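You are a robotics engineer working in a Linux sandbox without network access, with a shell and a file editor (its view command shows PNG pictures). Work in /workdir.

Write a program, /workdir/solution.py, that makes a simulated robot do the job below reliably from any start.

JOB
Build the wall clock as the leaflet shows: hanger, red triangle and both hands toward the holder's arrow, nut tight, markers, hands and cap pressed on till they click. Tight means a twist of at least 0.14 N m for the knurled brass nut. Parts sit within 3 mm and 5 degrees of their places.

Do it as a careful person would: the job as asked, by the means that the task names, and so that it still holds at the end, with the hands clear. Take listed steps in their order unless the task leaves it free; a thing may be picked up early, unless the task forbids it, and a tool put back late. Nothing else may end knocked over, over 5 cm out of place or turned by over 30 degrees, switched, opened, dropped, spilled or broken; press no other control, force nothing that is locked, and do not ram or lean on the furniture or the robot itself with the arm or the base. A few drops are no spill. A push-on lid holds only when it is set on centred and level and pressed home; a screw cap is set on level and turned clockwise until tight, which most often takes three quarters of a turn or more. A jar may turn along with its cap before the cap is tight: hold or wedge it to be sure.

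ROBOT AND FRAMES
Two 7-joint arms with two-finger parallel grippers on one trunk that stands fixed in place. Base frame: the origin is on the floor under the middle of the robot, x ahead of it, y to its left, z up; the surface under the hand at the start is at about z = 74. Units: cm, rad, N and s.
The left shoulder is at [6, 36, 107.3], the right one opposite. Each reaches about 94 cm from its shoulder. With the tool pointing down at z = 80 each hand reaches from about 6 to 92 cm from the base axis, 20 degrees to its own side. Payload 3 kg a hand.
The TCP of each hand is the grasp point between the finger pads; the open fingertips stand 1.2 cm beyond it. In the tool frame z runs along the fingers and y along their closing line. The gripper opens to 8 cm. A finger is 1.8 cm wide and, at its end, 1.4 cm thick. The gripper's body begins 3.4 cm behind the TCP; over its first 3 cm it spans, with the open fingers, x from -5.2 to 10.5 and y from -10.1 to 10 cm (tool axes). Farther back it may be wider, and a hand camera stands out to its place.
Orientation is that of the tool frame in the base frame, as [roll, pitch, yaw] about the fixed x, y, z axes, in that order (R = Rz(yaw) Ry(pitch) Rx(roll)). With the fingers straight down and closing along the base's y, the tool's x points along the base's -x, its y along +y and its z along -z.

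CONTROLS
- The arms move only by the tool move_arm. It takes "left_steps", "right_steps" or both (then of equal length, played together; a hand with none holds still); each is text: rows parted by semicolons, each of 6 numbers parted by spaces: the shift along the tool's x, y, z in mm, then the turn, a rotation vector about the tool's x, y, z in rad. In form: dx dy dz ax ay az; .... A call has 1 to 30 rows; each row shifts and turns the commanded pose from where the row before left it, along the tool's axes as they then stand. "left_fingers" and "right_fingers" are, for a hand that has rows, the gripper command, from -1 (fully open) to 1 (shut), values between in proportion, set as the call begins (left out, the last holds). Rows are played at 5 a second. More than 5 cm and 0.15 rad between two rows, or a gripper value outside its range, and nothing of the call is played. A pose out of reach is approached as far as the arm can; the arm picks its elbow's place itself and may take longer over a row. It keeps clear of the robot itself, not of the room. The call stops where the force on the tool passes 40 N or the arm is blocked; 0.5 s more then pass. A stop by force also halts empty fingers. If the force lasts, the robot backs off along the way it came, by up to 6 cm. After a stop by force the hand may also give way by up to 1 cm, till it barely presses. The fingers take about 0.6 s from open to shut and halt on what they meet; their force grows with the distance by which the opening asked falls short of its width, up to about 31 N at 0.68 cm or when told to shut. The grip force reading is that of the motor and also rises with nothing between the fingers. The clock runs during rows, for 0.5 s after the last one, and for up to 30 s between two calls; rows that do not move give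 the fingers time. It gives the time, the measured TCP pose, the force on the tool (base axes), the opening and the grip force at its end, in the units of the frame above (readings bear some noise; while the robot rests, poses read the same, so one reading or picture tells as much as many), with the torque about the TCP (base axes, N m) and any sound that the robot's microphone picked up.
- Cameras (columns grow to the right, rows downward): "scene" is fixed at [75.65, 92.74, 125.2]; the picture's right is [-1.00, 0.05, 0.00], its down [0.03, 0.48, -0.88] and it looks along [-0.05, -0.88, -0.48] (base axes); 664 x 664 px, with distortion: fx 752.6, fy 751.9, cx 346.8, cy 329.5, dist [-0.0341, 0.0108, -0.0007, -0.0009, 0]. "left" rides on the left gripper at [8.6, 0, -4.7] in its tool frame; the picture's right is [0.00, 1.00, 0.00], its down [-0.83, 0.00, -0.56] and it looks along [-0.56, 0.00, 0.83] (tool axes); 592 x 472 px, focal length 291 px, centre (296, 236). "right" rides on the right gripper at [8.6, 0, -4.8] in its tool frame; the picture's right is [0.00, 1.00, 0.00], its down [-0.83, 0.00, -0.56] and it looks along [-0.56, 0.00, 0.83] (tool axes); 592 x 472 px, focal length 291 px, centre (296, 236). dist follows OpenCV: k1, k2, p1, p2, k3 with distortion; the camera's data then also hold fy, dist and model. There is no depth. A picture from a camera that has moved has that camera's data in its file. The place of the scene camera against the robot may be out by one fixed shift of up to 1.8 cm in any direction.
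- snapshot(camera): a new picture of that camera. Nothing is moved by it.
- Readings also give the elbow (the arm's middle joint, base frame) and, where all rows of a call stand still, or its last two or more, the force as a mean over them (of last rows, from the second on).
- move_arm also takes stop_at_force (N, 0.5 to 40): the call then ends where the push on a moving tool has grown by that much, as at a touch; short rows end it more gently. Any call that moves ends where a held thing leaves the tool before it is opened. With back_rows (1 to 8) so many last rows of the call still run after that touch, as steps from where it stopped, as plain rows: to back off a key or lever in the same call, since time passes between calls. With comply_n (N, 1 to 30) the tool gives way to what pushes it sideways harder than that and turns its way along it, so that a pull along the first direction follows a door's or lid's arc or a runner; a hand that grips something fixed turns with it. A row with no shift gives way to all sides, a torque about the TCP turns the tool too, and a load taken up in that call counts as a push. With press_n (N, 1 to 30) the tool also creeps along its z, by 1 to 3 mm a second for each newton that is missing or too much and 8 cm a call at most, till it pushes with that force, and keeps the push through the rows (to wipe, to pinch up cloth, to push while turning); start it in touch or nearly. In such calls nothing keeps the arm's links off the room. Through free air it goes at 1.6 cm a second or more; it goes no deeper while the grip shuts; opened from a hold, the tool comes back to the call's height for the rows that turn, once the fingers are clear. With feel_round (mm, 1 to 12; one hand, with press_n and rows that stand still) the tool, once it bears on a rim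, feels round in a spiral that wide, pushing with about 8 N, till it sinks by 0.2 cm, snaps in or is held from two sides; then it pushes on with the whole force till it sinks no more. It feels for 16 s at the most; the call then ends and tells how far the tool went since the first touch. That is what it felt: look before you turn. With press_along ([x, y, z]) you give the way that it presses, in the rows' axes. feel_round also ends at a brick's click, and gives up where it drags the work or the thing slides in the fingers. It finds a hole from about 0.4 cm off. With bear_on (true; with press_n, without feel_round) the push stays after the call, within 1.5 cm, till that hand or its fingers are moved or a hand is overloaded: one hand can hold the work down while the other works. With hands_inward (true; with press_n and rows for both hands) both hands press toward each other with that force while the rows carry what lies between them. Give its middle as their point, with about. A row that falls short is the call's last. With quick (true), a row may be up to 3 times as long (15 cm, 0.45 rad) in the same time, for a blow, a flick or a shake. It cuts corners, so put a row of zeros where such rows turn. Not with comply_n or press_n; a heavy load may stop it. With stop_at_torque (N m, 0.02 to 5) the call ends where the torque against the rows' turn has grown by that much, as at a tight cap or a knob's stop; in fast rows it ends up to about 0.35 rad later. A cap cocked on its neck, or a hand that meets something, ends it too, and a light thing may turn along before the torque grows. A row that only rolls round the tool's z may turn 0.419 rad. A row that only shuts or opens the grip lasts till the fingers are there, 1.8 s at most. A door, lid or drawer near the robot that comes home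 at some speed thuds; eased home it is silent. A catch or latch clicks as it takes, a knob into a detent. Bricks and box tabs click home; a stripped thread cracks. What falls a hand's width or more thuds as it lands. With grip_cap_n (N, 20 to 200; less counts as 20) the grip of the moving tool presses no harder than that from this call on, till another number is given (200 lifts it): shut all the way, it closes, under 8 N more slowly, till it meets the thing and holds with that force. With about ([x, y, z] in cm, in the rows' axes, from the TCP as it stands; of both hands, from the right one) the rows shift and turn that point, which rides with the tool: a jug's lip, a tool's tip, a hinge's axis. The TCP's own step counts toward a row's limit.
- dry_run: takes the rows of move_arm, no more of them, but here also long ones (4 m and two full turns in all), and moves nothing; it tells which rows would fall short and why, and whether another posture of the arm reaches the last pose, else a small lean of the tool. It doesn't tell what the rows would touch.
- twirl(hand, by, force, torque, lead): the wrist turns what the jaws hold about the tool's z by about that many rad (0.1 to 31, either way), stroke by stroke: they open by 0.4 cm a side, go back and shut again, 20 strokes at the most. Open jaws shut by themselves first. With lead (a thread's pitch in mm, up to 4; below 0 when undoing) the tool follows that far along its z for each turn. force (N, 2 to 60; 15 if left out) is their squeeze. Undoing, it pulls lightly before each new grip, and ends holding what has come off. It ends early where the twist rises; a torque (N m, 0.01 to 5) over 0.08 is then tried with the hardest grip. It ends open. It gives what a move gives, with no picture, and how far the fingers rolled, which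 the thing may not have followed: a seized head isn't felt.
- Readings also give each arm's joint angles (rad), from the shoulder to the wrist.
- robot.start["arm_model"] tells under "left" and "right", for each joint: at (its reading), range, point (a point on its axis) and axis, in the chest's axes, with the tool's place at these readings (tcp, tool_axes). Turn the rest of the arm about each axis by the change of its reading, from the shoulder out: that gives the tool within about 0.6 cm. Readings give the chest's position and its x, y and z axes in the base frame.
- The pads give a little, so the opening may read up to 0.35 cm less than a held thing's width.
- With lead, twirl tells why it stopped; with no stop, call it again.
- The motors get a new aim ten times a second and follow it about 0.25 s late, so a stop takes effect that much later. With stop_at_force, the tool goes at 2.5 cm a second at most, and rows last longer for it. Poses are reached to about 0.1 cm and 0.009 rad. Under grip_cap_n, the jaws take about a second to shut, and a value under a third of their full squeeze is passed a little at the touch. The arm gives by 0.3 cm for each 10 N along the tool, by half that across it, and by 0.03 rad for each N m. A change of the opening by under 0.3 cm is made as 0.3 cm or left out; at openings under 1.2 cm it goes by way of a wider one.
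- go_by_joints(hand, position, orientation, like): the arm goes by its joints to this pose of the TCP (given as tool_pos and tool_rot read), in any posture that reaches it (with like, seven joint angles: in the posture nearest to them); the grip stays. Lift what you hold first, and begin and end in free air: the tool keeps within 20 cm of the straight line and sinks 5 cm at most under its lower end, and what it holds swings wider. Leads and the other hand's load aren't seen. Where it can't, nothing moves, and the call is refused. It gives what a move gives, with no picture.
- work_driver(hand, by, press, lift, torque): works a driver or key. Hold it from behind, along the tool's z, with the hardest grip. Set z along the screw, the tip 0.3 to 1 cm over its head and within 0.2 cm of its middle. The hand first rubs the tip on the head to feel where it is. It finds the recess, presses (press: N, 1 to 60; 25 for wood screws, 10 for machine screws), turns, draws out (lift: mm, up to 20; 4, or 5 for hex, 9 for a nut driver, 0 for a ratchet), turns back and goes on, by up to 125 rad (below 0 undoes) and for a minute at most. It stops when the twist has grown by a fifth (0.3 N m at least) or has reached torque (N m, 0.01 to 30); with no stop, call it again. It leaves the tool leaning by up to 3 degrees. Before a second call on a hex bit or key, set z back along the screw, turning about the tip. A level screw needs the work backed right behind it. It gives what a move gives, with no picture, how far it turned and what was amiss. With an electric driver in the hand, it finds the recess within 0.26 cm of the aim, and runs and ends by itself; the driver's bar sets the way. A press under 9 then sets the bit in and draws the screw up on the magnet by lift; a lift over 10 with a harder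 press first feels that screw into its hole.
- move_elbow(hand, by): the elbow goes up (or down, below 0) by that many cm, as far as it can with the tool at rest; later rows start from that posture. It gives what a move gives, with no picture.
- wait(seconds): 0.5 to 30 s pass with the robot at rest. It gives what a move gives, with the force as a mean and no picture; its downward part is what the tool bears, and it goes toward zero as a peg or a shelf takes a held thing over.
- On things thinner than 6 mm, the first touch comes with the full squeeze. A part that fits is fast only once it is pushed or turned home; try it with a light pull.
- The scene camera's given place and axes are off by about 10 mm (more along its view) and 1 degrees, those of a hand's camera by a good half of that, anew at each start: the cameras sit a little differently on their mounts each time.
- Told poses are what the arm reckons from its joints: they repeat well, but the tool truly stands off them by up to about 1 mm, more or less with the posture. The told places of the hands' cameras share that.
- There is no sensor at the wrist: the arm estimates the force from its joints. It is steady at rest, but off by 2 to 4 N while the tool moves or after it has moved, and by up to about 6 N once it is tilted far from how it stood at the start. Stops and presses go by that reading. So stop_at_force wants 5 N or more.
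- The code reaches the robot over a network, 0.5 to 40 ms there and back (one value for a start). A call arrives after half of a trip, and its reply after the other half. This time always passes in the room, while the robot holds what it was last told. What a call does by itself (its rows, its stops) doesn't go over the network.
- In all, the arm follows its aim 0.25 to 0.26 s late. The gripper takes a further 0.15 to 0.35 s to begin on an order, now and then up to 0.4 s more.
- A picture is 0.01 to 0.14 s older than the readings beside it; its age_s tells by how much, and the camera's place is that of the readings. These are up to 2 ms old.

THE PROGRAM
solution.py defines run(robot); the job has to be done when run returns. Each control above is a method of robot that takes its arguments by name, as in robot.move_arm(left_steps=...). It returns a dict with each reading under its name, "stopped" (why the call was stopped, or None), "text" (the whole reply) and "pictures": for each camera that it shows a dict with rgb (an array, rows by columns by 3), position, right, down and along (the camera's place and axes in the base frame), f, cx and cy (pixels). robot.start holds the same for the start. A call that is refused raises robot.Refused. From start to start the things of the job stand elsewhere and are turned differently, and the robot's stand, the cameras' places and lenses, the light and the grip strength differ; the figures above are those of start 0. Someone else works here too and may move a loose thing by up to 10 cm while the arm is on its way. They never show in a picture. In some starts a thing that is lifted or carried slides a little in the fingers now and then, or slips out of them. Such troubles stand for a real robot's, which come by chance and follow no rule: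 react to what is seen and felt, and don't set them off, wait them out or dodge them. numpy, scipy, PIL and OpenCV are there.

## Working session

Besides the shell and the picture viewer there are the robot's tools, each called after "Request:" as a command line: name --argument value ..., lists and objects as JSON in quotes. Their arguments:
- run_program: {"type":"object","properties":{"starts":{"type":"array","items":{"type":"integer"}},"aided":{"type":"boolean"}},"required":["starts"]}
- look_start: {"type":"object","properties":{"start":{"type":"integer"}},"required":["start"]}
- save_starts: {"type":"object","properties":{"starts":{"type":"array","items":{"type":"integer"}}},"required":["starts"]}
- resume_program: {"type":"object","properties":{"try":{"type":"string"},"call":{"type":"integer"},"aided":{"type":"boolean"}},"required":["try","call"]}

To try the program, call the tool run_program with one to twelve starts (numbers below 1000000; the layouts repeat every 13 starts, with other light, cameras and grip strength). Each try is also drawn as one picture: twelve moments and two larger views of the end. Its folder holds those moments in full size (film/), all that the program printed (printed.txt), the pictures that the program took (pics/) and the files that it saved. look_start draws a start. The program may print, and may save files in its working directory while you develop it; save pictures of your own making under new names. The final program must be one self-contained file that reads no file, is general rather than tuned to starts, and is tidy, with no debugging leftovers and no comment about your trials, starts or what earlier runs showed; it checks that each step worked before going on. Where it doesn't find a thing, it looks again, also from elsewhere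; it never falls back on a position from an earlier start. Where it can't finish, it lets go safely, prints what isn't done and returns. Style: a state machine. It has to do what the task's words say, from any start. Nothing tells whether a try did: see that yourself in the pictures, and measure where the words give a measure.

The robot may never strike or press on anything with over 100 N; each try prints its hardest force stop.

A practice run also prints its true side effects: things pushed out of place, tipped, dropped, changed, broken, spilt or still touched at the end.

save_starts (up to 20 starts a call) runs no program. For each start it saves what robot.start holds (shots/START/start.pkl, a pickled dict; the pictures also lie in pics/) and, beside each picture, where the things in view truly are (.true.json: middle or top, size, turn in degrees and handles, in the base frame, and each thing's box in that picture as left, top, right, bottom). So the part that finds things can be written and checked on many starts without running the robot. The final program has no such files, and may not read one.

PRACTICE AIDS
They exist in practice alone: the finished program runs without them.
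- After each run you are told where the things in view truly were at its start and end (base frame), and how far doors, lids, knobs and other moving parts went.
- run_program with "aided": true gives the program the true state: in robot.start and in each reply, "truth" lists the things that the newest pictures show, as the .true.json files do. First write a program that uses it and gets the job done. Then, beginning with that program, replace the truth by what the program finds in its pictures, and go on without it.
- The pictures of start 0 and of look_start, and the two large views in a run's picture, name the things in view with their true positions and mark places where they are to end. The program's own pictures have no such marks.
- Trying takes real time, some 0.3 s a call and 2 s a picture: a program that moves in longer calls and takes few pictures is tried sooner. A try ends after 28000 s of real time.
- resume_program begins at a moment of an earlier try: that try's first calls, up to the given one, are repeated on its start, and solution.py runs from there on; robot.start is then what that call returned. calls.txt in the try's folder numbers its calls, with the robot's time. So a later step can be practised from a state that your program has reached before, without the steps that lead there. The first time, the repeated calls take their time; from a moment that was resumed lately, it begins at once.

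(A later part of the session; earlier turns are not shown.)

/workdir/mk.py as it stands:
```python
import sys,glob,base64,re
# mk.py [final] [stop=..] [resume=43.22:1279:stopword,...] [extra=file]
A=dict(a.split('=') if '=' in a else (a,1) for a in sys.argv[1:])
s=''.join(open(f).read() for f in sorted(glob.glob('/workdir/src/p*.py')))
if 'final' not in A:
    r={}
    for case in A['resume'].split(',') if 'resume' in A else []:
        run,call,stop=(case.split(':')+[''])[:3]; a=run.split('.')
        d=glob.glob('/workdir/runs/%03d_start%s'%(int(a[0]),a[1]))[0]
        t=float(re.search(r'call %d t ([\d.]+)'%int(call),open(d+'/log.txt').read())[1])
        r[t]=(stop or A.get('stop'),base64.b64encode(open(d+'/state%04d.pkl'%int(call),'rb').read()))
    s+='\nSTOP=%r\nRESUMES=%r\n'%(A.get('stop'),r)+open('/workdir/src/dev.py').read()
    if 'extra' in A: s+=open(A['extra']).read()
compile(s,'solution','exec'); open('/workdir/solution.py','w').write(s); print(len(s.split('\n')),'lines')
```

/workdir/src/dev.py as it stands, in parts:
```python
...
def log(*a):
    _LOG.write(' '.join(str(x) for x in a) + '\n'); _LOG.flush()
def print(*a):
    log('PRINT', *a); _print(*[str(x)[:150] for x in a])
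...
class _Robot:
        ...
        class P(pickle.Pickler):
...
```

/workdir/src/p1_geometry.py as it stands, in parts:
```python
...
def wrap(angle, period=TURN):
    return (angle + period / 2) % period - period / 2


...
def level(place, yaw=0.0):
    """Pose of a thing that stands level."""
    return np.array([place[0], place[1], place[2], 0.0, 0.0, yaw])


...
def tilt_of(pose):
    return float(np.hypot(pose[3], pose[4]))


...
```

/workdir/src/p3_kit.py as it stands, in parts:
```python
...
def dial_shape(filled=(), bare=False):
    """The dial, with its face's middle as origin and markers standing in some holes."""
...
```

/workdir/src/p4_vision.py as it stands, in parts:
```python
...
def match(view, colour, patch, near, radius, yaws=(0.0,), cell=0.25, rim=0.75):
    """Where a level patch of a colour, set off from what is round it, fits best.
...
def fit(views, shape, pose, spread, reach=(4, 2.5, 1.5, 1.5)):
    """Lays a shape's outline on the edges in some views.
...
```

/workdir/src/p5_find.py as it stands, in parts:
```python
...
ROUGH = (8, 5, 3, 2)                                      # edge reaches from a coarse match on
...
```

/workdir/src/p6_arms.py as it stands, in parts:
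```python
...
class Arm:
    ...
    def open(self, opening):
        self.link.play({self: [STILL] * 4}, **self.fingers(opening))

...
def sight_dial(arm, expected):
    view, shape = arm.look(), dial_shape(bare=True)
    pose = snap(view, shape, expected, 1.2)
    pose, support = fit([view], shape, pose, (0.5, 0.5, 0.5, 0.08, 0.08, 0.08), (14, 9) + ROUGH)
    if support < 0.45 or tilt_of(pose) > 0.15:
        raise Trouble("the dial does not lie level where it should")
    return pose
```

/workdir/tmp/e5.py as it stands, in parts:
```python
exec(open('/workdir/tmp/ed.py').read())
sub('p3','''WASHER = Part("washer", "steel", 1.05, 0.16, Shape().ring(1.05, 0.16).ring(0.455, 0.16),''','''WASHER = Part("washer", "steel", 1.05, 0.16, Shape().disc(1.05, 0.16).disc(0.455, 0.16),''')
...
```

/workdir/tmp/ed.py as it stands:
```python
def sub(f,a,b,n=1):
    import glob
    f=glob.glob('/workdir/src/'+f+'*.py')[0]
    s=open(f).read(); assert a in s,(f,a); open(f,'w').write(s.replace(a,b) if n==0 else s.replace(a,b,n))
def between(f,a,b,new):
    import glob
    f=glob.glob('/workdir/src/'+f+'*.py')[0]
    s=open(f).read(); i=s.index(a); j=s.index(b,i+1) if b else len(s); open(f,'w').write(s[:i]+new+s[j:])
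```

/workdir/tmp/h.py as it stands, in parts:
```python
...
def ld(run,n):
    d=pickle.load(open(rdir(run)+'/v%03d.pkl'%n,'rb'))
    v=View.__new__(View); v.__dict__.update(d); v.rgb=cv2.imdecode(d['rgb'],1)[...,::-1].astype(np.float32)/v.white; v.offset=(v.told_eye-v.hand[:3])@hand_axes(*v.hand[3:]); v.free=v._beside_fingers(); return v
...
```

View /workdir/tmp/a.png

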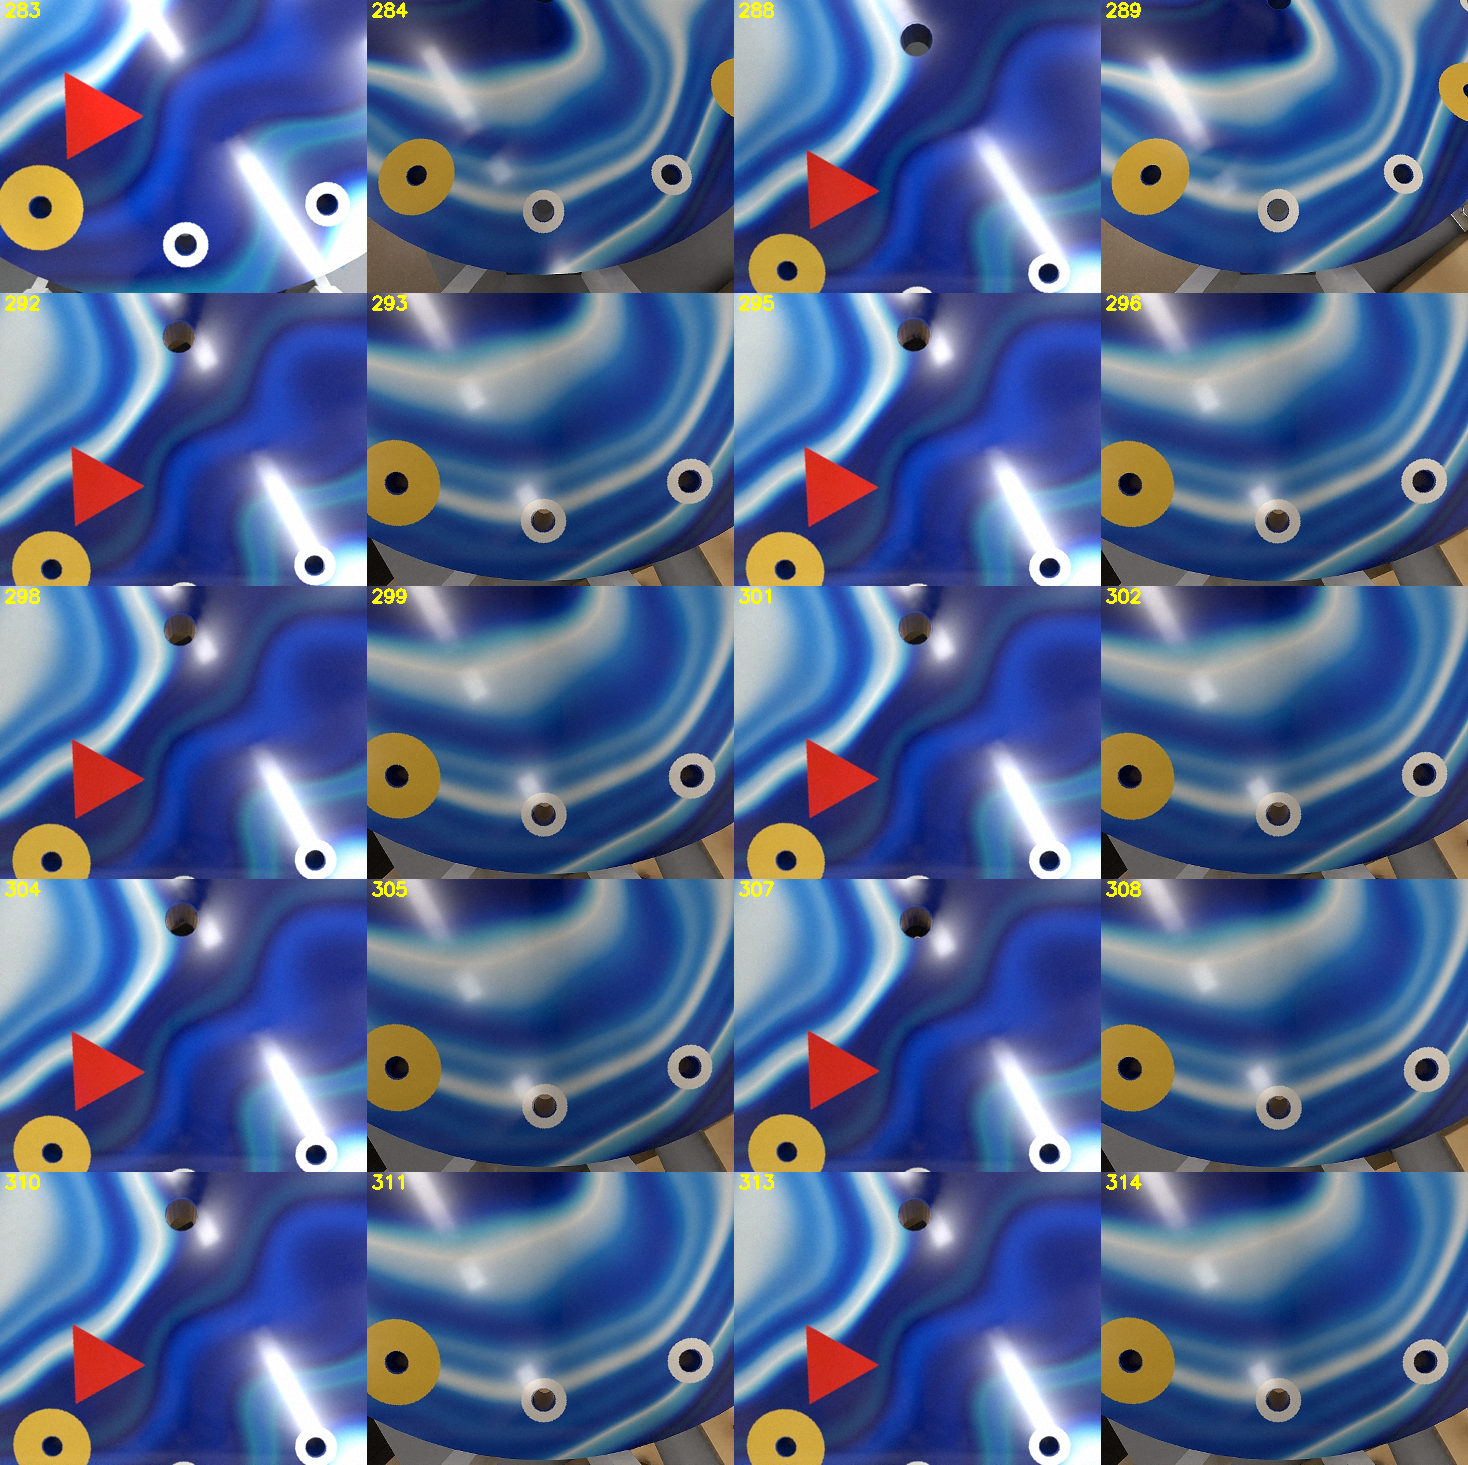

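```bash
cd /workdir && sed -n '/STATE lift_dial/,/STATE check_dial/p' runs/073_start111/log.txt | cut -c1-175 | grep -v "err \|LOOK"; sed -n '/STATE carry_part movement/,/STATE check_movement/p' runs/073_start111/log.txt | cut -c1-150 | grep -v "LOOK\|SCAN" | head -70
```

```text
STATE lift_dial dial call 125 t 211.0
   #126 r 26 [ 59.18 -65.98  24.21] F [ 0.3  2.4 -1.8] tz 0.1 op 3.67 0.1
   #127 l 13 [59.57 33.95 35.2 ] F [-1.8  0.9  1.8] tz -0.02 op 7.98 0.0 left=-1.0
   FIT find_dial [43] [68.4  45.73  7.07 -0.05  0.01 27.28] d [-0.01  0.02  0.07 -0.05  0.01  1.78] 0.95 T dial [68.3, 45.7, 80.5] -63.0 0
   #129 l 14 [65.38 41.22 22.3 ] F [-1.6  1.5  0.7] tz 0.17 op 7.98 0.0 Q [-1.9 -0.8  1.9  2.   0.2  0.9 -1.7]
   FIT sight_dial [44] [68.36 45.68  7.06  0.19 -0.11 27.21] d [-0.03 -0.04 -0.01  0.23 -0.12 -0.07] 0.98 T dial [68.3, 45.7, 80.5] -63.0 0
   #131 go_by_joints (None, 'left', array([-0.6,  0.3,  0.1,  2. , -0. ,  0.9, -2.1]))
   #132 l 5 [58.99 66.01 24.01] F [0.7 0.9 1.1] tz 0.13 op 7.98 0.0
   #133 r 30 [59.96 34.44  9.99] F [-2.1  2.8  2.1] tz -0.18 op 1.26 0.0 right=0.68
   FIT sight_dial [45] [68.36 45.68  7.11  0.17 -0.06 27.17] d [-0.03 -0.04  0.05 -0.01  0.05 -0.04] 0.94 T dial [68.3, 45.7, 80.5] -63.0 0
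   #135 r 2 [59.87 34.35  9.61] F [-1.1  3.4  2.6] tz -0.15 op 1.26 0.1
   #136 r 11 [59.81 34.33  4.61] F [-0.4  1.4  0.5] tz -0.19 op 1.26 0.1 stop_at_force=12
   #137 l 25 [75.27 54.82 10.93] F [-0.6  1.5  1.6] tz 0.1 op 3.95 0.1 left=0.0
   #138 l 9 [75.4  54.88  7.14] F [0.4 0.2 1. ] tz 0.12 op 3.95 0.1 stop_at_force=12
   #139 l 26 [71.6  49.89  7.09] F [1.5 0.3 1.1] tz 0.18 op 3.95 0.2
   #140 l 3 [72.4  51.05  7.07] F [0.2 0.5 0.8] tz 0.05 op 3.95 0.0
   #141 l 9 [71.76 50.52  9.78] F [ 1.5  0.6 -0.3] tz -0.03 op 7.98 0.0 left=-1.0
   MOVED blue resin dial [65.5, 42.0, 80.5] -63.0 2
   FIT sight_dial [46] [65.56 42.01  7.03  1.51 -1.03 27.51] d [-0.03 -0.04 -0.03  1.32 -0.92  0.3 ] 0.98 T dial [65.5, 42.0, 80.5] -63.0 2
   #143 l 2 [71.96 50.64  9.71] F [1.3 0.5 0.4] tz 0.03 op 7.98 0.1
   #144 l 11 [71.81 50.68  4.71] F [1.1 1.4 0.4] tz 0.13 op 7.98 0.1 stop_at_force=12
   FIT sight_dial [47] [65.6  42.04  7.07  1.84 -0.8  27.59] d [ 0.04 -0.09  0.01  1.65 -0.69  0.38] 0.86 T dial [65.5, 42.1, 80.5] -63.0 2
   FIT sight_dial [48] [65.57 42.05  7.13  1.84 -1.57 27.58] d [ 0.01 -0.15  0.07  1.66 -1.46  0.37] 0.95 T dial [65.5, 42.1, 80.5] -63.0 2
   #147 l 7 [70.75 49.07  4.73] F [0.7 1.2 0.9] tz 0.14 op 7.98 0.1
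   #147 r 7 [59.92 34.5   4.64] F [-1.   0.5 -0.2] tz -0.24 op 1.29 0.0
STATE seat_dial dial call 147 t 264.2
   #148 l 9 [70.65 49.14  7.93] F [ 3.   3.5 -2.7] tz -0.11 op 7.98 0.6
   #148 r 9 [59.96 34.47  7.85] F [-1.8  1.8 -1.6] tz -0.32 op 1.26 0.1
   MOVED blue resin dial [65.6, 42.2, 83.4] -62.0 0
   FIT sight_dial [49] [65.68 42.22  9.97 -2.72 -0.81 27.51] d [ 0.04  0.03 -0.03 -2.72 -0.81 -0.07] 0.80 T dial [65.6, 42.2, 83.4] -62.0 0
   FIT sight_dial [50] [65.64 42.2  10.06  0.31 -0.59 27.78] d [-0.08 -0.07  0.06  0.31 -0.59  0.2 ] 0.92 T dial [65.6, 42.2, 83.4] -62.0 0
   #151 l 30 [77.22 22.71  7.93] F [ 0.2  3.2 -2. ] tz -0.02 op 7.98 0.2
   #151 r 30 [68.46  6.51  7.91] F [-1.4  2.4 -0.8] tz -0.27 op 1.29 0.6
   #152 l 1 [77.26 22.71  8.02] F [ 0.3  3.6 -1.9] tz -0.01 op 7.98 0.2
   #152 r 1 [68.44  6.52  7.88] F [-1.6  1.8 -1.1] tz -0.28 op 1.29 0.1
   MOVED blue resin dial [73.1, 15.1, 83.4] -55.0 0
   FIT sight_dial [51] [73.26 15.12 10.07 -2.35  0.25 34.73] d [-0.    0.05  0.07 -2.35  0.25 -1.  ] 0.83 T dial [73.1, 15.1, 83.4] -55.0 0
   FIT sight_dial [52] [73.18 15.13 10.08  0.53 -0.56 35.49] d [ 0.03  0.02  0.08  0.53 -0.56 -0.24] 0.99 T dial [73.1, 15.1, 83.4] -55.0 0
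   #155 l 5 [76.95 22.53  7.38] F [ 1.6  5.6 -1.7] tz 0.06 op 7.98 0.7 stop_at_force=14
   #155 r 5 [68.27  6.35  7.19] F [-1.6 -0.7  0.5] tz -0.04 op 1.29 0.6 stop_at_force=14
   MOVED blue resin dial [72.9, 15.0, 82.8] -54.0 0
   FIT sight_dial [53] [73.02 15.01  9.43 -2.05  0.52 35.1 ] d [ 0.08  0.03  0.03 -2.05  0.52 -0.01] 0.83 T dial [72.9, 15.0, 82.8] -54.0 0
   FIT sight_dial [54] [72.94 14.96  9.39  0.67 -0.66 35.91] d [-0.08 -0.05 -0.01  0.67 -0.66  0.81] 0.97 T dial [72.9, 15.0, 82.8] -54.0 0
   #158 l 5 [76.94 22.52  6.89] F [ 1.6  4.4 -1.4] tz 0.08 op 8.01 0.8 stop_at_force=14
   #158 r 5 [68.23  6.36  6.5 ] F [-2.9  0.1 -0.4] tz -0.14 op 1.29 0.1 stop_at_force=14
   MOVED blue resin dial [72.9, 14.9, 82.2] -54.0 1
   FIT sight_dial [55] [72.97 14.94  8.8  -4.03 -2.27 35.37] d [ 0.03  0.02 -0.1  -4.03 -2.27 -0.14] 0.77 T spacer [72.9, 14.9, 77.1] -75.0 0
   FIT sight_dial [56] [72.9  14.94  8.88  1.4  -1.08 35.8 ] d [ 0.08 -0.09 -0.02  1.4  -1.08  0.29] 0.96 T spacer [72.9, 14.9, 77.1] -75.0 0
   #161 l 8 [77.04 22.59  5.53] F [ 1.3  5.6 -0.9] tz -0.04 op 8.01 1.3 stop_at_force=14
   #161 r 8 [68.3   6.47  5.15] F [-1.6 -0.6 -0.4] tz -0.15 op 1.29 0.3 stop_at_force=14
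   MOVED blue resin dial [73.0, 15.1, 80.8] -54.0 1
   FIT sight_dial [57] [73.07 15.09  7.45 -1.55 -0.29 35.01] d [ 0.01  0.02  0.   -1.55 -0.29 -0.57] 0.83 T dial [73.0, 15.1, 80.8] -54.0 1
   FIT sight_dial [58] [73.02 15.09  7.76  2.36 -2.29 36.24] d [ 0.03 -0.01  0.31  2.36 -2.29  0.66] 0.70 T dial [73.0, 15.1, 80.8] -54.0 1
   #164 l 8 [76.93 22.46  4.32] F [ 1.9  5.9 -0.8] tz -0.11 op 8.01 1.0 stop_at_force=14
   #164 r 8 [68.25  6.3   4.12] F [-3.1 -2.8 -1. ] tz 0.08 op 1.29 0.8 stop_at_force=14
   MOVED blue resin dial [72.9, 14.9, 79.7] -54.0 1
   FIT sight_dial [59] [73.   14.95  6.44  1.42  3.19 34.79] d [ 0.05  0.07  0.04  1.42  3.19 -0.84] 0.79 T spacer [72.9, 14.9, 77.1] -75.0 0
   FIT sight_dial [60] [72.93 14.91  6.4   0.87 -1.13 35.96] d [-0.   -0.08  0.    0.87 -1.13  0.33] 0.97 T spacer [72.9, 14.9, 77.1] -75.0 0
   #167 l 7 [77.03 22.45  3.11] F [1.  5.7 0. ] tz 0.08 op 8.01 0.9 stop_at_force=14
   #167 r 7 [68.42  6.27  2.92] F [-1.7 -2.9  0.7] tz -0.09 op 1.29 0.6 stop_at_force=14
   MOVED blue resin dial [73.0, 14.9, 78.5] -54.0 0
   FIT sight_dial [61] [73.11 14.87  5.11  3.23  2.2  35.84] d [ 0.14 -0.05 -0.19  3.23  2.2   0.47] 0.78 T dial [73.0, 14.9, 78.5] -54.0 0
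   FIT sight_dial [62] [73.07 14.88  5.19  0.73 -0.88 36.13] d [ 0.01 -0.1  -0.11  0.73 -0.88  0.76] 0.96 T dial [73.0, 14.9, 78.5] -54.0 0
   #170 l 8 [77.78 23.81  2.86] F [-0.2  0.4  0.3] tz -0.07 op 7.98 0.0 stop_at_force=14
   #170 r 8 [67.47  5.03  2.93] F [0.1 2.  1. ] tz -0.05 op 1.26 0.1 stop_at_force=14
   #171 l 7 [77.85 23.87 11.77] F [0.8 2.1 0.1] tz -0.14 op 7.98 0.2
   #171 r 7 [67.57  4.75 11.69] F [ 1.1  2.4 -0.8] tz -0.01 op 1.26 0.1
STATE check_dial dial call 171 t 289.4
STATE carry_part movement call 71 t 130.6
   #72 dry_run every row is in reach
   #73 l 19 [72.98 15.    8.26] F [ 1.1  1.2 -0.4] tz -0.03 op 0.66 30.0
   MOVED clock movement [74.1, 15.0, 81.1] -90.0 0
   MEAS [29] [72.93 15.05  3.74 -0.07 -0.09  0.47] d [-0.06  0.05  0.    0.    0.    0.18] 0.82 T movement [74.1, 15.0, 81.1] -90.0 0
   FIT sight [29] [74.35 15.02  0.87  0.    0.    0.09] d [0.02 0.02 0.   0.   0.   0.  ] 0.89 T movement [74.1, 15.0, 81.1] -90.0 0
   #75 l 4 [73.16 15.03  6.74] F [ 0.6  1.2 -0.1] tz 0.01 op 0.66 30.0
      err [ 0.    0.06  0.02 -0.14  0.11 -0.03]
   MOVED clock movement [74.3, 15.0, 79.6] -91.0 0
   MEAS [30] [73.1  15.06  2.22 -0.12 -0.07  0.13] d [-0.   -0.02  0.    0.    0.    0.18] 0.78 T movement [74.3, 15.0, 79.6] -91.0 0
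   FIT sight [30] [74.34 15.03  0.87  0.    0.    0.09] d [-0.01  0.01 -0.    0.    0.    0.  ] 0.94 T movement [74.3, 15.0, 79.6] -91.0 0
   #77 l 3 [73.16 15.04  6.48] F [0.7 1.  0. ] tz 0.13 op 0.66 30.6
      err [ 0.01  0.04  0.01  0.04  0.11 -0.03]
STATE fit_part movement call 77 t 138.3
   #78 l 12 [73.2  14.97  6.16] F [0.8 1.3 0.5] tz 0.14 op 0.66 30.4 stop_at_force=6 STOP stopped in row 7 (left hand): the force on the tool changed 
      err [ 0.04 -0.07  0.89  0.    0.29  0.13]
   #79 l 2 [73.19 14.99  6.48] F [ 0.9  1.1 -0.5] tz -0.12 op 0.66 30.2
   MEAS [31] [73.2  14.99  1.96 -0.36  0.08  0.77] d [ 0.08 -0.01  0.    0.    0.    0.67] 0.81 T movement [74.3, 15.0, 79.4] -90.0 1
   FIT sight [31] [74.35 15.02  0.87  0.    0.    0.09] d [ 0.01 -0.01 -0.    0.    0.    0.  ] 0.94 T movement [74.3, 15.0, 79.4] -90.0 1
   #81 l 3 [73.03 14.99  6.47] F [1.7 1.4 0.3] tz -0.09 op 0.66 30.2
      err [-0.05 -0.01  0.09 -0.27 -0.11  0.38]
   #82 l 12 [73.11 14.99  6.2 ] F [1.3 1.3 0.5] tz 0.27 op 0.66 29.8 stop_at_force=6 STOP stopped in row 7 (left hand): the force on the tool changed 
      err [ 0.08  0.    0.94 -0.    0.    0.  ]
   #83 l 2 [73.1  14.98  6.6 ] F [ 1.4  1.  -0.4] tz -0.02 op 0.66 29.9
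   MEAS [32] [73.08 15.06  2.08  0.35 -0.08 -0.51] d [-0.04  0.03  0.    0.    0.   -0.36] 0.78 T movement [74.2, 15.0, 79.4] -91.0 1
   FIT sight [32] [74.36 15.02  0.89  0.    0.    0.09] d [ 0.01 -0.01  0.02  0.    0.    0.  ] 0.94 T movement [74.2, 15.0, 79.4] -91.0 1
   #85 l 3 [73.17 14.9   6.47] F [1.6 1.1 0. ] tz -0.09 op 0.66 29.7
      err [-0.04 -0.02 -0.06 -0.17 -0.29 -0.09]
   #86 l 11 [73.2  14.89  6.21] F [1.3 1.  1. ] tz -0.07 op 0.66 29.7 stop_at_force=6 STOP stopped in row 6 (left hand): the force on the tool changed
      err [ 0.03 -0.01  0.92  0.    0.    0.06]
   #87 l 2 [73.14 14.93  6.56] F [ 1.4  1.3 -0.2] tz -0.15 op 0.66 30.2
   MEAS [33] [73.1  14.98  2.04  0.04  0.31 -0.12] d [ 0.01 -0.    0.    0.    0.   -0.04] 0.80 T movement [74.3, 14.9, 79.4] -91.0 1
   FIT sight [33] [74.37 15.03  0.88  0.    0.    0.09] d [0.01 0.01 0.01 0.   0.   0.  ] 0.90 T movement [74.3, 14.9, 79.4] -91.0 1
   #89 l 3 [73.2  15.08  6.42] F [1.4 1.1 0.8] tz 0.07 op 0.66 30.3
      err [ 0.02  0.02 -0.02  0.32  0.11 -0.32]
   #90 l 11 [73.23 15.09  6.23] F [1.7 1.4 2. ] tz -0.03 op 0.66 29.6 stop_at_force=6 STOP stopped in row 7 (left hand): the force on the tool changed
      err [ 0.03  0.01  0.96 -0.    0.    0.  ]
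   #91 l 2 [73.2  15.1   6.56] F [1.5 1.5 0.4] tz -0.05 op 0.66 29.4
   MEAS [34] [73.22 15.11  2.04 -0.36  0.08  0.44] d [ 0.04 -0.01  0.    0.    0.    0.06] 0.77 T movement [74.3, 15.1, 79.4] -90.0 0
   FIT sight [34] [74.36 15.03  0.86  0.    0.    0.09] d [-0.    0.   -0.01  0.    0.    0.  ] 0.94 T movement [74.3, 15.1, 79.4] -90.0 0
   #93 l 3 [73.07 15.02  6.52] F [1.3 1.8 1. ] tz -0.05 op 0.66 30.7
      err [ 0.06 -0.02  0.07 -0.14  0.4   0.09]
   #94 l 12 [73.07 14.95  6.06] F [1.7 0.  0.4] tz 0.09 op 0.66 30.0 stop_at_force=6 STOP stopped in row 8 (left hand): the force on the tool changed 
      err [ 0.   -0.07  0.79  0.11  0.    0.  ]
   #95 l 2 [73.05 15.    6.52] F [1.4 1.3 0.1] tz -0.05 op 0.66 30.1
   MEAS [35] [73.02 15.06  2.    0.25 -0.14  0.24] d [-0.06 -0.    0.    0.    0.    0.27] 0.73 T movement [74.2, 15.0, 79.3] -90.0 1
   FIT sight [35] [74.36 15.02  0.88  0.    0.    0.09] d [ 0.   -0.02  0.01  0.    0.    0.  ] 0.94 T movement [74.2, 15.0, 79.3] -90.0 1
   #97 l 3 [73.13 14.91  6.38] F [1.4 1.3 0.7] tz 0.17 op 0.66 29.4
      err [ 0.02  0.01 -0.05  0.13 -0.    0.32]
   #98 l 11 [73.09 14.94  5.41] F [0.9 1.5 3.7] tz -0.04 op 0.66 30.3 stop_at_force=6
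      err [-0.04  0.03  0.13  0.    0.11 -0.41]
   #99 l 4 [73.1  14.92  5.31] F [0.7 1.1 0.8] tz -0.02 op 1.65 0.1 left=0.58
   #100 l 4 [73.1  14.91  8.6 ] F [0.7 0.6 0. ] tz -0.14 op 1.65 0.1
STATE check_movement movement call 100 t 166.1
```

```bash
cd /workdir && cat > tmp/t2.py <<'E'
exec(open('/workdir/tmp/h.py').read())
import re
from multiprocessing import Pool
cases=[]
for d in sorted(glob.glob('/workdir/runs/070_*'))+['/workdir/runs/073_start111']:
    run='%d.%s'%(int(d.split('/')[-1][:3]),d.split('start')[1]); st=''
    for l in open(d+'/log.txt'):
        if l.startswith('STATE'): st=l.split()[1]
        m=re.match(r'\s+FIT sight_dial \[(\d+)\] \[(.*?)\] d \[(.*?)\]',l)
        if m:
            p=np.array(m[2].split(),float)-np.array(m[3].split(),float); p[3:]=np.radians(p[3:]); cases.append((run,int(m[1]),p,st))
shape=dial_shape(bare=True)
SP=(0.5,0.5,0.5,0.08,0.08,0.08)
def work(c):
    run,n,p,st=c; v=ld(run,n); T=[t for t in v.truth if 'dial' in t['name']]
    if not T: return None
    T=T[0]
    a=fit([v],shape,p,SP,(14,9)+ROUGH)
    b=fit([v],shape,level(p,p[5]),(0.3,0.3,0.3,0.02,0.02,0.03),(5,3,2))
    c2=fit([v],shape,level(p,p[5]),(0.5,0.5,0.5,0.02,0.02,0.08),(14,9)+ROUGH)
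    tr=np.r_[T['centre'][0],T['centre'][1],T['centre'][2]-73.5,np.radians(T['yaw']+90)]
    return run,n,st,v.hand[1]>T['centre'][1],T['tilt'],[np.r_[q[:3]-tr[:3],np.degrees(wrap(q[5]-tr[3])),np.degrees(tilt_of(q))-T['tilt'],s] for q,s in (a,b,c2)]
with Pool(2) as P: R=[r for r in P.map(work,cases) if r]
pickle.dump(R,open('/workdir/tmp/sd.pkl','wb'))
for st in ('lift_dial','seat_dial','turn_dial'):
  for side in (1,0):
    A=np.array([r[5] for r in R if r[2]==st and r[3]==side]); best=A[np.arange(len(A)),A[:,:2,5].argmax(1)]; b3=A[np.arange(len(A)),(A[:,:,5]+[0,.03,.03]).argmax(1)]
    print(st,side,len(A))
    for k,X in enumerate([A[:,0],A[:,1],A[:,2],best,b3]): print('   ',k,'std',X.std(0)[:5].round(2),'max',abs(X-np.median(X,0)).max(0)[:5].round(2),'sup',X[:,5].mean().round(2),X[:,5].min().round(2))
E
time python tmp/t2.py
```

```text
lift_dial 1 26
    0 std [0.05 0.04 0.04 0.25 0.22] max [0.12 0.09 0.08 0.63 0.65] sup 0.99 0.85
    1 std [0.05 0.04 0.04 0.24 0.27] max [0.11 0.09 0.09 0.62 0.85] sup 0.99 0.96
    2 std [0.05 0.04 0.04 0.24 0.27] max [0.11 0.09 0.08 0.63 0.9 ] sup 0.99 0.88
    3 std [0.05 0.04 0.04 0.24 0.26] max [0.11 0.09 0.08 0.63 0.86] sup 0.99 0.96
    4 std [0.05 0.04 0.04 0.24 0.27] max [0.11 0.09 0.08 0.62 0.85] sup 0.99 0.96
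lift_dial 0 39
    0 std [0.06 0.06 0.05 0.24 0.28] max [0.15 0.16 0.16 0.52 0.83] sup 0.98 0.94
    1 std [0.06 0.06 0.04 0.24 0.2 ] max [0.15 0.16 0.16 0.52 0.51] sup 0.98 0.78
    2 std [0.06 0.06 0.04 0.24 0.21] max [0.15 0.16 0.16 0.52 0.51] sup 0.98 0.94
    3 std [0.06 0.06 0.05 0.24 0.27] max [0.15 0.16 0.16 0.52 0.83] sup 0.98 0.94
    4 std [0.06 0.06 0.04 0.24 0.21] max [0.15 0.16 0.16 0.52 0.51] sup 0.98 0.94
seat_dial 1 91
    0 std [0.05 0.06 0.07 0.31 1.23] max [0.2  0.14 0.48 1.16 7.22] sup 0.95 0.64
    1 std [0.05 0.06 0.04 0.26 0.41] max [0.18 0.13 0.1  0.6  0.82] sup 0.97 0.89
    2 std [0.05 0.06 0.04 0.3  0.49] max [0.19 0.14 0.1  1.12 1.52] sup 0.96 0.79
    3 std [0.05 0.06 0.04 0.26 0.4 ] max [0.18 0.13 0.1  0.6  0.83] sup 0.97 0.89
    4 std [0.05 0.06 0.04 0.26 0.4 ] max [0.18 0.13 0.1  0.6  0.83] sup 0.97 0.9
seat_dial 0 91
    0 std [0.06 0.07 0.06 0.3  0.53] max [0.14 0.2  0.25 1.38 1.53] sup 0.96 0.72
    1 std [0.06 0.06 0.05 0.26 0.49] max [0.13 0.19 0.13 0.64 1.  ] sup 0.97 0.81
    2 std [0.06 0.07 0.05 0.3  0.49] max [0.13 0.2  0.14 1.54 1.01] sup 0.97 0.69
    3 std [0.06 0.06 0.05 0.26 0.5 ] max [0.14 0.2  0.13 0.65 1.01] sup 0.97 0.92
    4 std [0.06 0.06 0.05 0.26 0.48] max [0.13 0.19 0.13 0.64 1.  ] sup 0.97 0.92
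turn_dial 1 61
    0 std [0.06 0.05 0.03 0.28 0.1 ] max [0.18 0.13 0.08 0.62 0.33] sup 0.98 0.92
    1 std [0.06 0.05 0.03 0.28 0.09] max [0.18 0.13 0.07 0.62 0.2 ] sup 0.98 0.92
    2 std [0.06 0.05 0.03 0.28 0.09] max [0.18 0.13 0.08 0.62 0.23] sup 0.98 0.92
    3 std [0.06 0.05 0.03 0.28 0.1 ] max [0.18 0.13 0.08 0.62 0.34] sup 0.98 0.92
    4 std [0.06 0.05 0.03 0.28 0.09] max [0.18 0.13 0.07 0.62 0.2 ] sup 0.98 0.92
turn_dial 0 61
    0 std [0.06 0.06 0.04 0.28 0.22] max [0.15 0.17 0.11 0.58 0.55] sup 0.98 0.93
    1 std [0.06 0.06 0.03 0.27 0.17] max [0.15 0.17 0.11 0.57 0.38] sup 0.98 0.93
    2 std [0.06 0.06 0.04 0.27 0.17] max [0.15 0.17 0.11 0.58 0.36] sup 0.98 0.93
    3 std [0.06 0.06 0.04 0.27 0.2 ] max [0.15 0.17 0.11 0.58 0.41] sup 0.98 0.93
    4 std [0.06 0.06 0.03 0.27 0.16] max [0.15 0.17 0.11 0.57 0.38] sup 0.98 0.93
real	0m13.258s
user	0m24.637s
sys	0m1.036s
```

```bash
cd /workdir && cat > tmp/e.py <<'E'
exec(open('/workdir/tmp/ed.py').read())
sub('p6','''    pose, support = fit([view], shape, pose, (0.5, 0.5, 0.5, 0.08, 0.08, 0.08), (14, 9) + ROUGH)
''','''    near = fit([view], shape, level(pose, pose[5]), (0.3, 0.3, 0.3, 0.02, 0.02, 0.03), ROUGH[1:])
    far = fit([view], shape, pose, (0.5, 0.5, 0.5, 0.08, 0.08, 0.08), (14, 9) + ROUGH)
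    pose, support = near if near[1] >= far[1] else far
''')
E
python tmp/e.py; python mk.py extra=tmp/drop.py; cat tmp/st.sh
```

```text
2504 lines
#!/bin/bash
# st.sh run  : states and prints of a run
for d in /workdir/runs/$1*; do echo "== $d $(grep STATE $d/log.txt | tail -1)"; grep -n "PRINT\|Error\|SHORT\|thud\|left the" $d/log.txt | cut -c1-${2:-170}; done
```

Request:
run_program --starts '[69,70,71,72,73,74]' --aided true

```text
start 69: the program ran to its end; ended at 2186 s after 1130 calls; force stops 0; side effects: none; picture: runs/077_start69/film.png
truly, at the start (base frame, cm): clock movement middle [84.4, 42.8, 77.4], turned -38.0 degrees; red rubber spacer middle [80.0, -9.6, 75.8], turned -80.0 degrees; blue resin dial middle [64.9, 35.5, 80.5], turned -94.0 degrees; steel washer middle [81.1, -15.5, 75.7], turned -80.0 degrees; knurled brass nut middle [82.2, -21.4, 75.2], turned -80.0 degrees; large gold marker middle [59.4, -5.5, 75.6], turned -86.0 degrees; large gold marker middle [59.6, -9.7, 75.6], turned -86.0 degrees; large gold marker middle [63.8, -5.3, 75.6], turned -86.0 degrees; large gold marker middle [64.0, -9.5, 75.6], turned -86.0 degrees; small white marker middle [59.9, -13.9, 75.6], turned -86.0 degrees; small white marker middle [60.1, -18.1, 75.6], turned -86.0 degrees; small white marker middle [60.4, -22.3, 75.6], turned -86.0 degrees; small white marker middle [60.7, -26.5, 75.6], turned -86.0 degrees; small white marker middle [64.3, -13.7, 75.6], turned -86.0 degrees; small white marker middle [64.5, -17.8, 75.6], turned -86.0 degrees; small white marker middle [64.8, -22.0, 75.6], turned -86.0 degrees
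truly, at the end (base frame, cm): clock movement middle [74.2, 15.0, 78.3], turned -91.0 degrees; blue resin dial middle [72.9, 15.0, 77.8], turned -92.0 degrees; knurled brass nut middle [73.0, 15.0, 78.9], turned -18.0 degrees; large gold marker middle [72.7, 7.2, 78.5], turned -64.0 degrees; large gold marker middle [80.7, 14.7, 78.5], turned -60.0 degrees; large gold marker middle [65.1, 15.3, 78.5], turned 34.0 degrees; large gold marker middle [73.2, 22.8, 78.5], turned -56.0 degrees; small white marker middle [72.5, 6.7, 80.2], turned -68.0 degrees; small white marker middle [60.1, -18.1, 75.6], turned -86.0 degrees; small white marker middle [60.4, -22.3, 75.6], turned -86.0 degrees; small white marker middle [60.7, -26.5, 75.6], turned -86.0 degrees; small white marker middle [64.3, -13.7, 75.6], turned -86.0 degrees; small white marker middle [64.5, -17.8, 75.6], turned -86.0 degrees; small white marker middle [64.8, -22.0, 75.6], turned -86.0 degrees; small white marker middle [65.1, -26.2, 75.6], turned -86.0 degrees; short hour hand middle [74.7, -11.4, 75.2], turned -170.0 degrees
movement: injected drop
red spacer: injected drop
washer: injected drop
nut: injected drop
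gold marker: injected drop
gold marker: injected drop
white marker: injected drop
white marker: the white marker is nowhere in sight
white marker: the white marker is nowhere in sight
white marker: the white marker is nowhere in sight
white marker: the white marker is nowhere in sight
not done: white marker, white marker, white marker, white marker, white marker, white marker, white marker, white marker, pressing the white markers,

start 70: the program ran to its end; ended at 2201 s after 1200 calls; force stops 0; side effects: none; picture: runs/077_start70/film.png
truly, at the start (base frame, cm): clock movement middle [86.9, 34.6, 77.4], turned -16.0 degrees; red rubber spacer middle [84.6, -5.6, 75.8], turned -91.0 degrees; blue resin dial middle [64.2, 39.2, 80.5], turned -129.0 degrees; steel washer middle [84.5, -11.6, 75.7], turned -91.0 degrees; knurled brass nut middle [84.5, -17.6, 75.2], turned -91.0 degrees; large gold marker middle [59.1, -1.3, 75.6], turned -87.0 degrees; large gold marker middle [59.3, -5.5, 75.6], turned -87.0 degrees; large gold marker middle [63.5, -1.1, 75.6], turned -87.0 degrees; large gold marker middle [63.7, -5.3, 75.6], turned -87.0 degrees; small white marker middle [59.5, -9.7, 75.6], turned -87.0 degrees; small white marker middle [59.8, -13.9, 75.6], turned -87.0 degrees; small white marker middle [60.0, -18.1, 75.6], turned -87.0 degrees; small white marker middle [60.2, -22.3, 75.6], turned -87.0 degrees; small white marker middle [63.9, -9.5, 75.6], turned -87.0 degrees; small white marker middle [64.1, -13.7, 75.6], turned -87.0 degrees; small white marker middle [64.4, -17.9, 75.6], turned -87.0 degrees
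truly, at the end (base frame, cm): blue resin dial middle [73.0, 14.8, 77.8], turned -91.0 degrees; knurled brass nut middle [73.0, 14.9, 78.9], turned -151.0 degrees; large gold marker middle [72.9, 7.0, 78.5], turned -70.0 degrees; large gold marker middle [80.8, 14.7, 78.5], turned -59.0 degrees; large gold marker middle [65.2, 15.0, 78.5], turned -92.0 degrees; large gold marker middle [73.2, 22.6, 78.5], turned -55.0 degrees; small white marker middle [69.0, 8.2, 78.5], turned 52.0 degrees; small white marker middle [76.8, 8.0, 78.5], turned -84.0 degrees; small white marker middle [79.7, 10.8, 78.5], turned -65.0 degrees; small white marker middle [66.3, 18.9, 78.5], turned -62.0 degrees; small white marker middle [79.8, 18.6, 78.5], turned -108.0 degrees; small white marker middle [77.0, 21.5, 78.5], turned -56.0 degrees; small white marker middle [69.2, 21.7, 78.5], turned -63.0 degrees; small white marker middle [66.2, 11.1, 78.5], turned -67.0 degrees; short hour hand middle [74.9, 14.9, 79.8], turned -91.0 degrees; long minute hand middle [75.9, 14.9, 80.7], turned -91.0 degrees
movement: injected drop
red spacer: injected drop
washer: injected drop
nut: injected drop
gold marker: injected drop
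gold marker: injected drop
white marker: injected drop
white marker: injected drop
white marker: the white marker is no longer where it was
white marker: the white marker is no longer where it was
white marker: injected drop
hour hand: injected drop
minute hand: injected drop
cap: injected drop
the clock is built

start 71: the program ran to its end; ended at 2271 s after 1234 calls; force stops 0; side effects: none; picture: runs/077_start71/film.png
truly, at the start (base frame, cm): clock movement middle [88.9, 35.9, 77.4], turned -14.0 degrees; red rubber spacer middle [81.8, -10.6, 75.8], turned -93.0 degrees; blue resin dial middle [62.0, 43.3, 80.5], turned -105.0 degrees; steel washer middle [81.5, -16.6, 75.7], turned -93.0 degrees; knurled brass nut middle [81.2, -22.6, 75.2], turned -93.0 degrees; large gold marker middle [59.7, -4.2, 75.6], turned -83.0 degrees; large gold marker middle [60.2, -8.4, 75.6], turned -83.0 degrees; large gold marker middle [64.1, -3.7, 75.6], turned -83.0 degrees; large gold marker middle [64.6, -7.9, 75.6], turned -83.0 degrees; small white marker middle [60.7, -12.6, 75.6], turned -83.0 degrees; small white marker middle [61.2, -16.8, 75.6], turned -83.0 degrees; small white marker middle [61.7, -20.9, 75.6], turned -83.0 degrees; small white marker middle [62.1, -25.1, 75.6], turned -83.0 degrees; small white marker middle [65.1, -12.1, 75.6], turned -83.0 degrees; small white marker middle [65.5, -16.3, 75.6], turned -83.0 degrees; small white marker middle [66.0, -20.4, 75.6], turned -83.0 degrees
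truly, at the end (base frame, cm): blue resin dial middle [72.9, 15.1, 77.8], turned -91.0 degrees; knurled brass nut middle [72.9, 15.0, 78.9], turned -112.0 degrees; large gold marker middle [72.7, 7.3, 78.5], turned -60.0 degrees; large gold marker middle [73.0, 22.9, 78.5], turned -53.0 degrees; large gold marker middle [80.7, 14.9, 78.5], turned -62.0 degrees; large gold marker middle [65.1, 15.2, 78.5], turned -63.0 degrees; small white marker middle [69.1, 21.9, 78.5], turned -49.0 degrees; small white marker middle [79.7, 18.8, 78.5], turned -55.0 degrees; small white marker middle [79.5, 11.0, 78.5], turned -62.0 degrees; small white marker middle [66.2, 19.1, 78.5], turned -46.0 degrees; small white marker middle [76.6, 8.2, 78.5], turned -73.0 degrees; small white marker middle [76.9, 21.7, 78.5], turned -56.0 degrees; small white marker middle [68.8, 8.4, 78.5], turned -66.0 degrees; small white marker middle [66.0, 11.3, 78.5], turned -50.0 degrees; short hour hand middle [74.8, 15.0, 79.8], turned -90.0 degrees; long minute hand middle [75.8, 15.0, 80.7], turned -90.0 degrees
movement: injected drop
red spacer: injected drop
red spacer: the red spacer is not in the fingers
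washer: injected drop
washer: the left arm was stopped: stopped in row 3 (left hand): the held thing left the tool; the commanded pose is now the measured one
washer: the washer is not in the fingers
washer: the washer is not in the fingers
washer: the washer is not in the fingers
nut: injected drop
gold marker: injected drop
gold marker: injected drop
white marker: injected drop
white marker: injected drop
white marker: injected drop
hour hand: injected drop
minute hand: injected drop
cap: injected drop
cap: the right arm was stopped: stopped in row 17 (right hand): the held thing left the tool; the commanded pose is now the measured one
the clock is built

start 72: the program ran to its end; ended at 4608 s after 2404 calls; force stops 0; side effects: none; picture: runs/077_start72/film.png
truly, at the start (base frame, cm): clock movement middle [85.5, 40.0, 77.4], turned -2.0 degrees; red rubber spacer middle [85.2, -5.8, 75.8], turned -86.0 degrees; blue resin dial middle [68.3, 45.7, 80.5], turned -63.0 degrees; steel washer middle [85.5, -11.8, 75.7], turned -86.0 degrees; knurled brass nut middle [85.9, -17.8, 75.2], turned -86.0 degrees; large gold marker middle [66.3, -3.9, 75.6], turned -93.0 degrees; large gold marker middle [66.0, -8.1, 75.6], turned -93.0 degrees; large gold marker middle [70.7, -4.2, 75.6], turned -93.0 degrees; large gold marker middle [70.4, -8.4, 75.6], turned -93.0 degrees; small white marker middle [65.8, -12.3, 75.6], turned -93.0 degrees; small white marker middle [65.6, -16.5, 75.6], turned -93.0 degrees; small white marker middle [65.3, -20.7, 75.6], turned -93.0 degrees; small white marker middle [65.1, -24.9, 75.6], turned -93.0 degrees; small white marker middle [70.2, -12.6, 75.6], turned -93.0 degrees; small white marker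 middle [70.0, -16.7, 75.6], turned -93.0 degrees; small white marker middle [69.7, -20.9, 75.6], turned -93.0 degrees
truly, at the end (base frame, cm): clock movement middle [74.1, 15.0, 78.3], turned -90.0 degrees; blue resin dial middle [72.9, 15.0, 77.8], turned -92.0 degrees; steel washer middle [72.9, 14.9, 78.4], turned -119.0 degrees; knurled brass nut middle [72.9, 15.0, 79.3], turned 1.0 degrees; large gold marker middle [66.3, -3.9, 75.6], turned -93.0 degrees; large gold marker middle [66.0, -8.1, 75.6], turned -93.0 degrees; large gold marker middle [70.7, -4.2, 75.6], turned -93.0 degrees; large gold marker middle [70.4, -8.4, 75.6], turned -93.0 degrees; small white marker middle [65.8, -12.3, 75.6], turned -93.0 degrees; small white marker middle [65.6, -16.5, 75.6], turned -93.0 degrees; small white marker middle [65.3, -20.7, 75.6], turned -93.0 degrees; small white marker middle [65.1, -24.9, 75.6], turned -93.0 degrees; small white marker middle [70.2, -12.6, 75.6], turned -93.0 degrees; small white marker middle [70.0, -16.7, 75.6], turned -93.0 degrees; small white marker middle [69.7, -20.9, 75.6], turned -93.0 degrees; small white marker middle [69.5, -25.1, 75.6], turned -93.0 degrees
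movement: injected drop
red spacer: injected drop
red spacer: the red spacer is not in the fingers
red spacer: the red spacer is not in the fingers
washer: injected drop
washer: the washer is not in the fingers
washer: the washer can't be reached
washer: the washer can't be reached
washer: the washer can't be reached
washer: the washer can't be reached
washer: the washer can't be reached
washer: the washer can't be reached
washer: the washer can't be reached
washer: the washer can't be reached
washer: the washer can't be reached
washer: the washer can't be reached
washer: the washer can't be reached
nut: injected drop
not done: nut, running the nut down, aligning the dial, tightening the nut, gold marker, gold marker, gold marker, gold marker, pressing the gold mark

start 73: the program ran to its end; ended at 2228 s after 1219 calls; force stops 0; side effects: none; picture: runs/077_start73/film.png
truly, at the start (base frame, cm): clock movement middle [86.3, 35.2, 77.4], turned -55.0 degrees; red rubber spacer middle [84.1, -6.6, 75.8], turned -93.0 degrees; blue resin dial middle [66.0, 41.6, 80.5], turned -99.0 degrees; steel washer middle [83.8, -12.6, 75.7], turned -93.0 degrees; knurled brass nut middle [83.5, -18.6, 75.2], turned -93.0 degrees; large gold marker middle [59.5, -5.1, 75.6], turned -74.0 degrees; large gold marker middle [60.7, -9.1, 75.6], turned -74.0 degrees; large gold marker middle [63.8, -3.9, 75.6], turned -74.0 degrees; large gold marker middle [64.9, -7.9, 75.6], turned -74.0 degrees; small white marker middle [61.9, -13.2, 75.6], turned -74.0 degrees; small white marker middle [63.1, -17.2, 75.6], turned -74.0 degrees; small white marker middle [64.3, -21.2, 75.6], turned -74.0 degrees; small white marker middle [65.5, -25.3, 75.6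], turned -74.0 degrees; small white marker middle [66.1, -11.9, 75.6], turned -74.0 degrees; small white marker middle [67.3, -16.0, 75.6], turned -74.0 degrees; small white marker middle [68.5, -20.0, 75.6], turned -74.0 degrees
truly, at the end (base frame, cm): blue resin dial middle [73.0, 14.9, 77.8], turned -91.0 degrees; knurled brass nut middle [73.0, 14.9, 78.9], turned -163.0 degrees; large gold marker middle [65.2, 15.0, 78.5], turned -55.0 degrees; large gold marker middle [80.8, 14.8, 78.5], turned -44.0 degrees; large gold marker middle [72.9, 7.1, 78.5], turned -64.0 degrees; large gold marker middle [73.1, 22.7, 78.5], turned -39.0 degrees; small white marker middle [76.8, 8.1, 78.5], turned -50.0 degrees; small white marker middle [66.3, 18.9, 78.5], turned 55.0 degrees; small white marker middle [76.9, 21.6, 78.5], turned -40.0 degrees; small white marker middle [69.1, 21.7, 78.5], turned -48.0 degrees; small white marker middle [69.0, 8.2, 78.5], turned -20.0 degrees; small white marker middle [79.8, 18.7, 78.5], turned -43.0 degrees; small white marker middle [79.7, 10.9, 78.5], turned -49.0 degrees; small white marker middle [66.2, 11.1, 78.5], turned -52.0 degrees; short hour hand middle [74.9, 14.9, 79.8], turned -90.0 degrees; long minute hand middle [75.9, 14.9, 80.7], turned -91.0 degrees
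movement: injected drop
red spacer: injected drop
washer: injected drop
nut: injected drop
gold marker: injected drop
gold marker: the right arm fell short
gold marker: injected drop
white marker: injected drop
white marker: injected drop
white marker: injected drop
white marker: the white marker is no longer where it was
white marker: the white marker is no longer where it was
white marker: the right arm fell short
hour hand: injected drop
minute hand: injected drop
cap: injected drop
the clock is built

start 74: the program ran to its end; ended at 2810 s after 1413 calls; force stops 0; side effects: none; picture: runs/077_start74/film.png
truly, at the start (base frame, cm): clock movement middle [83.4, 43.1, 77.4], turned 16.0 degrees; red rubber spacer middle [81.8, -10.3, 75.8], turned -99.0 degrees; blue resin dial middle [59.2, 44.7, 80.5], turned -100.0 degrees; steel washer middle [80.8, -16.2, 75.7], turned -99.0 degrees; knurled brass nut middle [79.8, -22.2, 75.2], turned -99.0 degrees; large gold marker middle [57.7, -3.9, 75.6], turned -89.0 degrees; large gold marker middle [57.8, -8.1, 75.6], turned -89.0 degrees; large gold marker middle [62.1, -3.8, 75.6], turned -89.0 degrees; large gold marker middle [62.2, -8.0, 75.6], turned -89.0 degrees; small white marker middle [57.9, -12.3, 75.6], turned -89.0 degrees; small white marker middle [58.0, -16.5, 75.6], turned -89.0 degrees; small white marker middle [58.1, -20.7, 75.6], turned -89.0 degrees; small white marker middle [58.2, -24.9, 75.6], turned -89.0 degrees; small white marker middle [62.3, -12.2, 75.6], turned -89.0 degrees; small white marker middle [62.4, -16.4, 75.6], turned -89.0 degrees; small white marker middle [62.5, -20.6, 75.6], turned -89.0 degrees
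truly, at the end (base frame, cm): clock movement middle [74.3, 15.0, 78.3], turned -90.0 degrees; blue resin dial middle [73.0, 14.9, 77.8], turned -91.0 degrees; knurled brass nut middle [73.1, 15.0, 78.9], turned -167.0 degrees; large gold marker middle [73.0, 7.1, 78.5], turned 45.0 degrees; large gold marker middle [73.1, 22.7, 78.5], turned -55.0 degrees; large gold marker middle [80.8, 14.9, 78.5], turned -114.0 degrees; large gold marker middle [65.2, 15.0, 78.5], turned -77.0 degrees; small white marker middle [69.2, 21.7, 78.5], turned -50.0 degrees; small white marker middle [79.8, 18.8, 78.5], turned -58.0 degrees; small white marker middle [79.7, 11.0, 78.5], turned -63.0 degrees; small white marker middle [66.3, 18.9, 78.5], turned -62.0 degrees; small white marker middle [76.9, 8.1, 78.5], turned -129.0 degrees; small white marker middle [77.0, 21.7, 78.5], turned -56.0 degrees; small white marker middle [69.1, 8.2, 78.5], turned -70.0 degrees; small white marker middle [66.2, 11.1, 78.5], turned -65.0 degrees; short hour hand middle [74.9, 14.9, 79.8], turned -90.0 degrees
movement: injected drop
red spacer: injected drop
washer: injected drop
washer: the washer is not in the fingers
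washer: the washer has turned in the fingers
nut: injected drop
gold marker: injected drop
gold marker: injected drop
white marker: injected drop
white marker: injected drop
white marker: injected drop
hour hand: injected drop
minute hand: injected drop
minute hand: the parts board is not in sight
minute hand: the parts board is not in sight
minute hand: the parts board is not in sight
not done: minute hand, cap, last inspection
```

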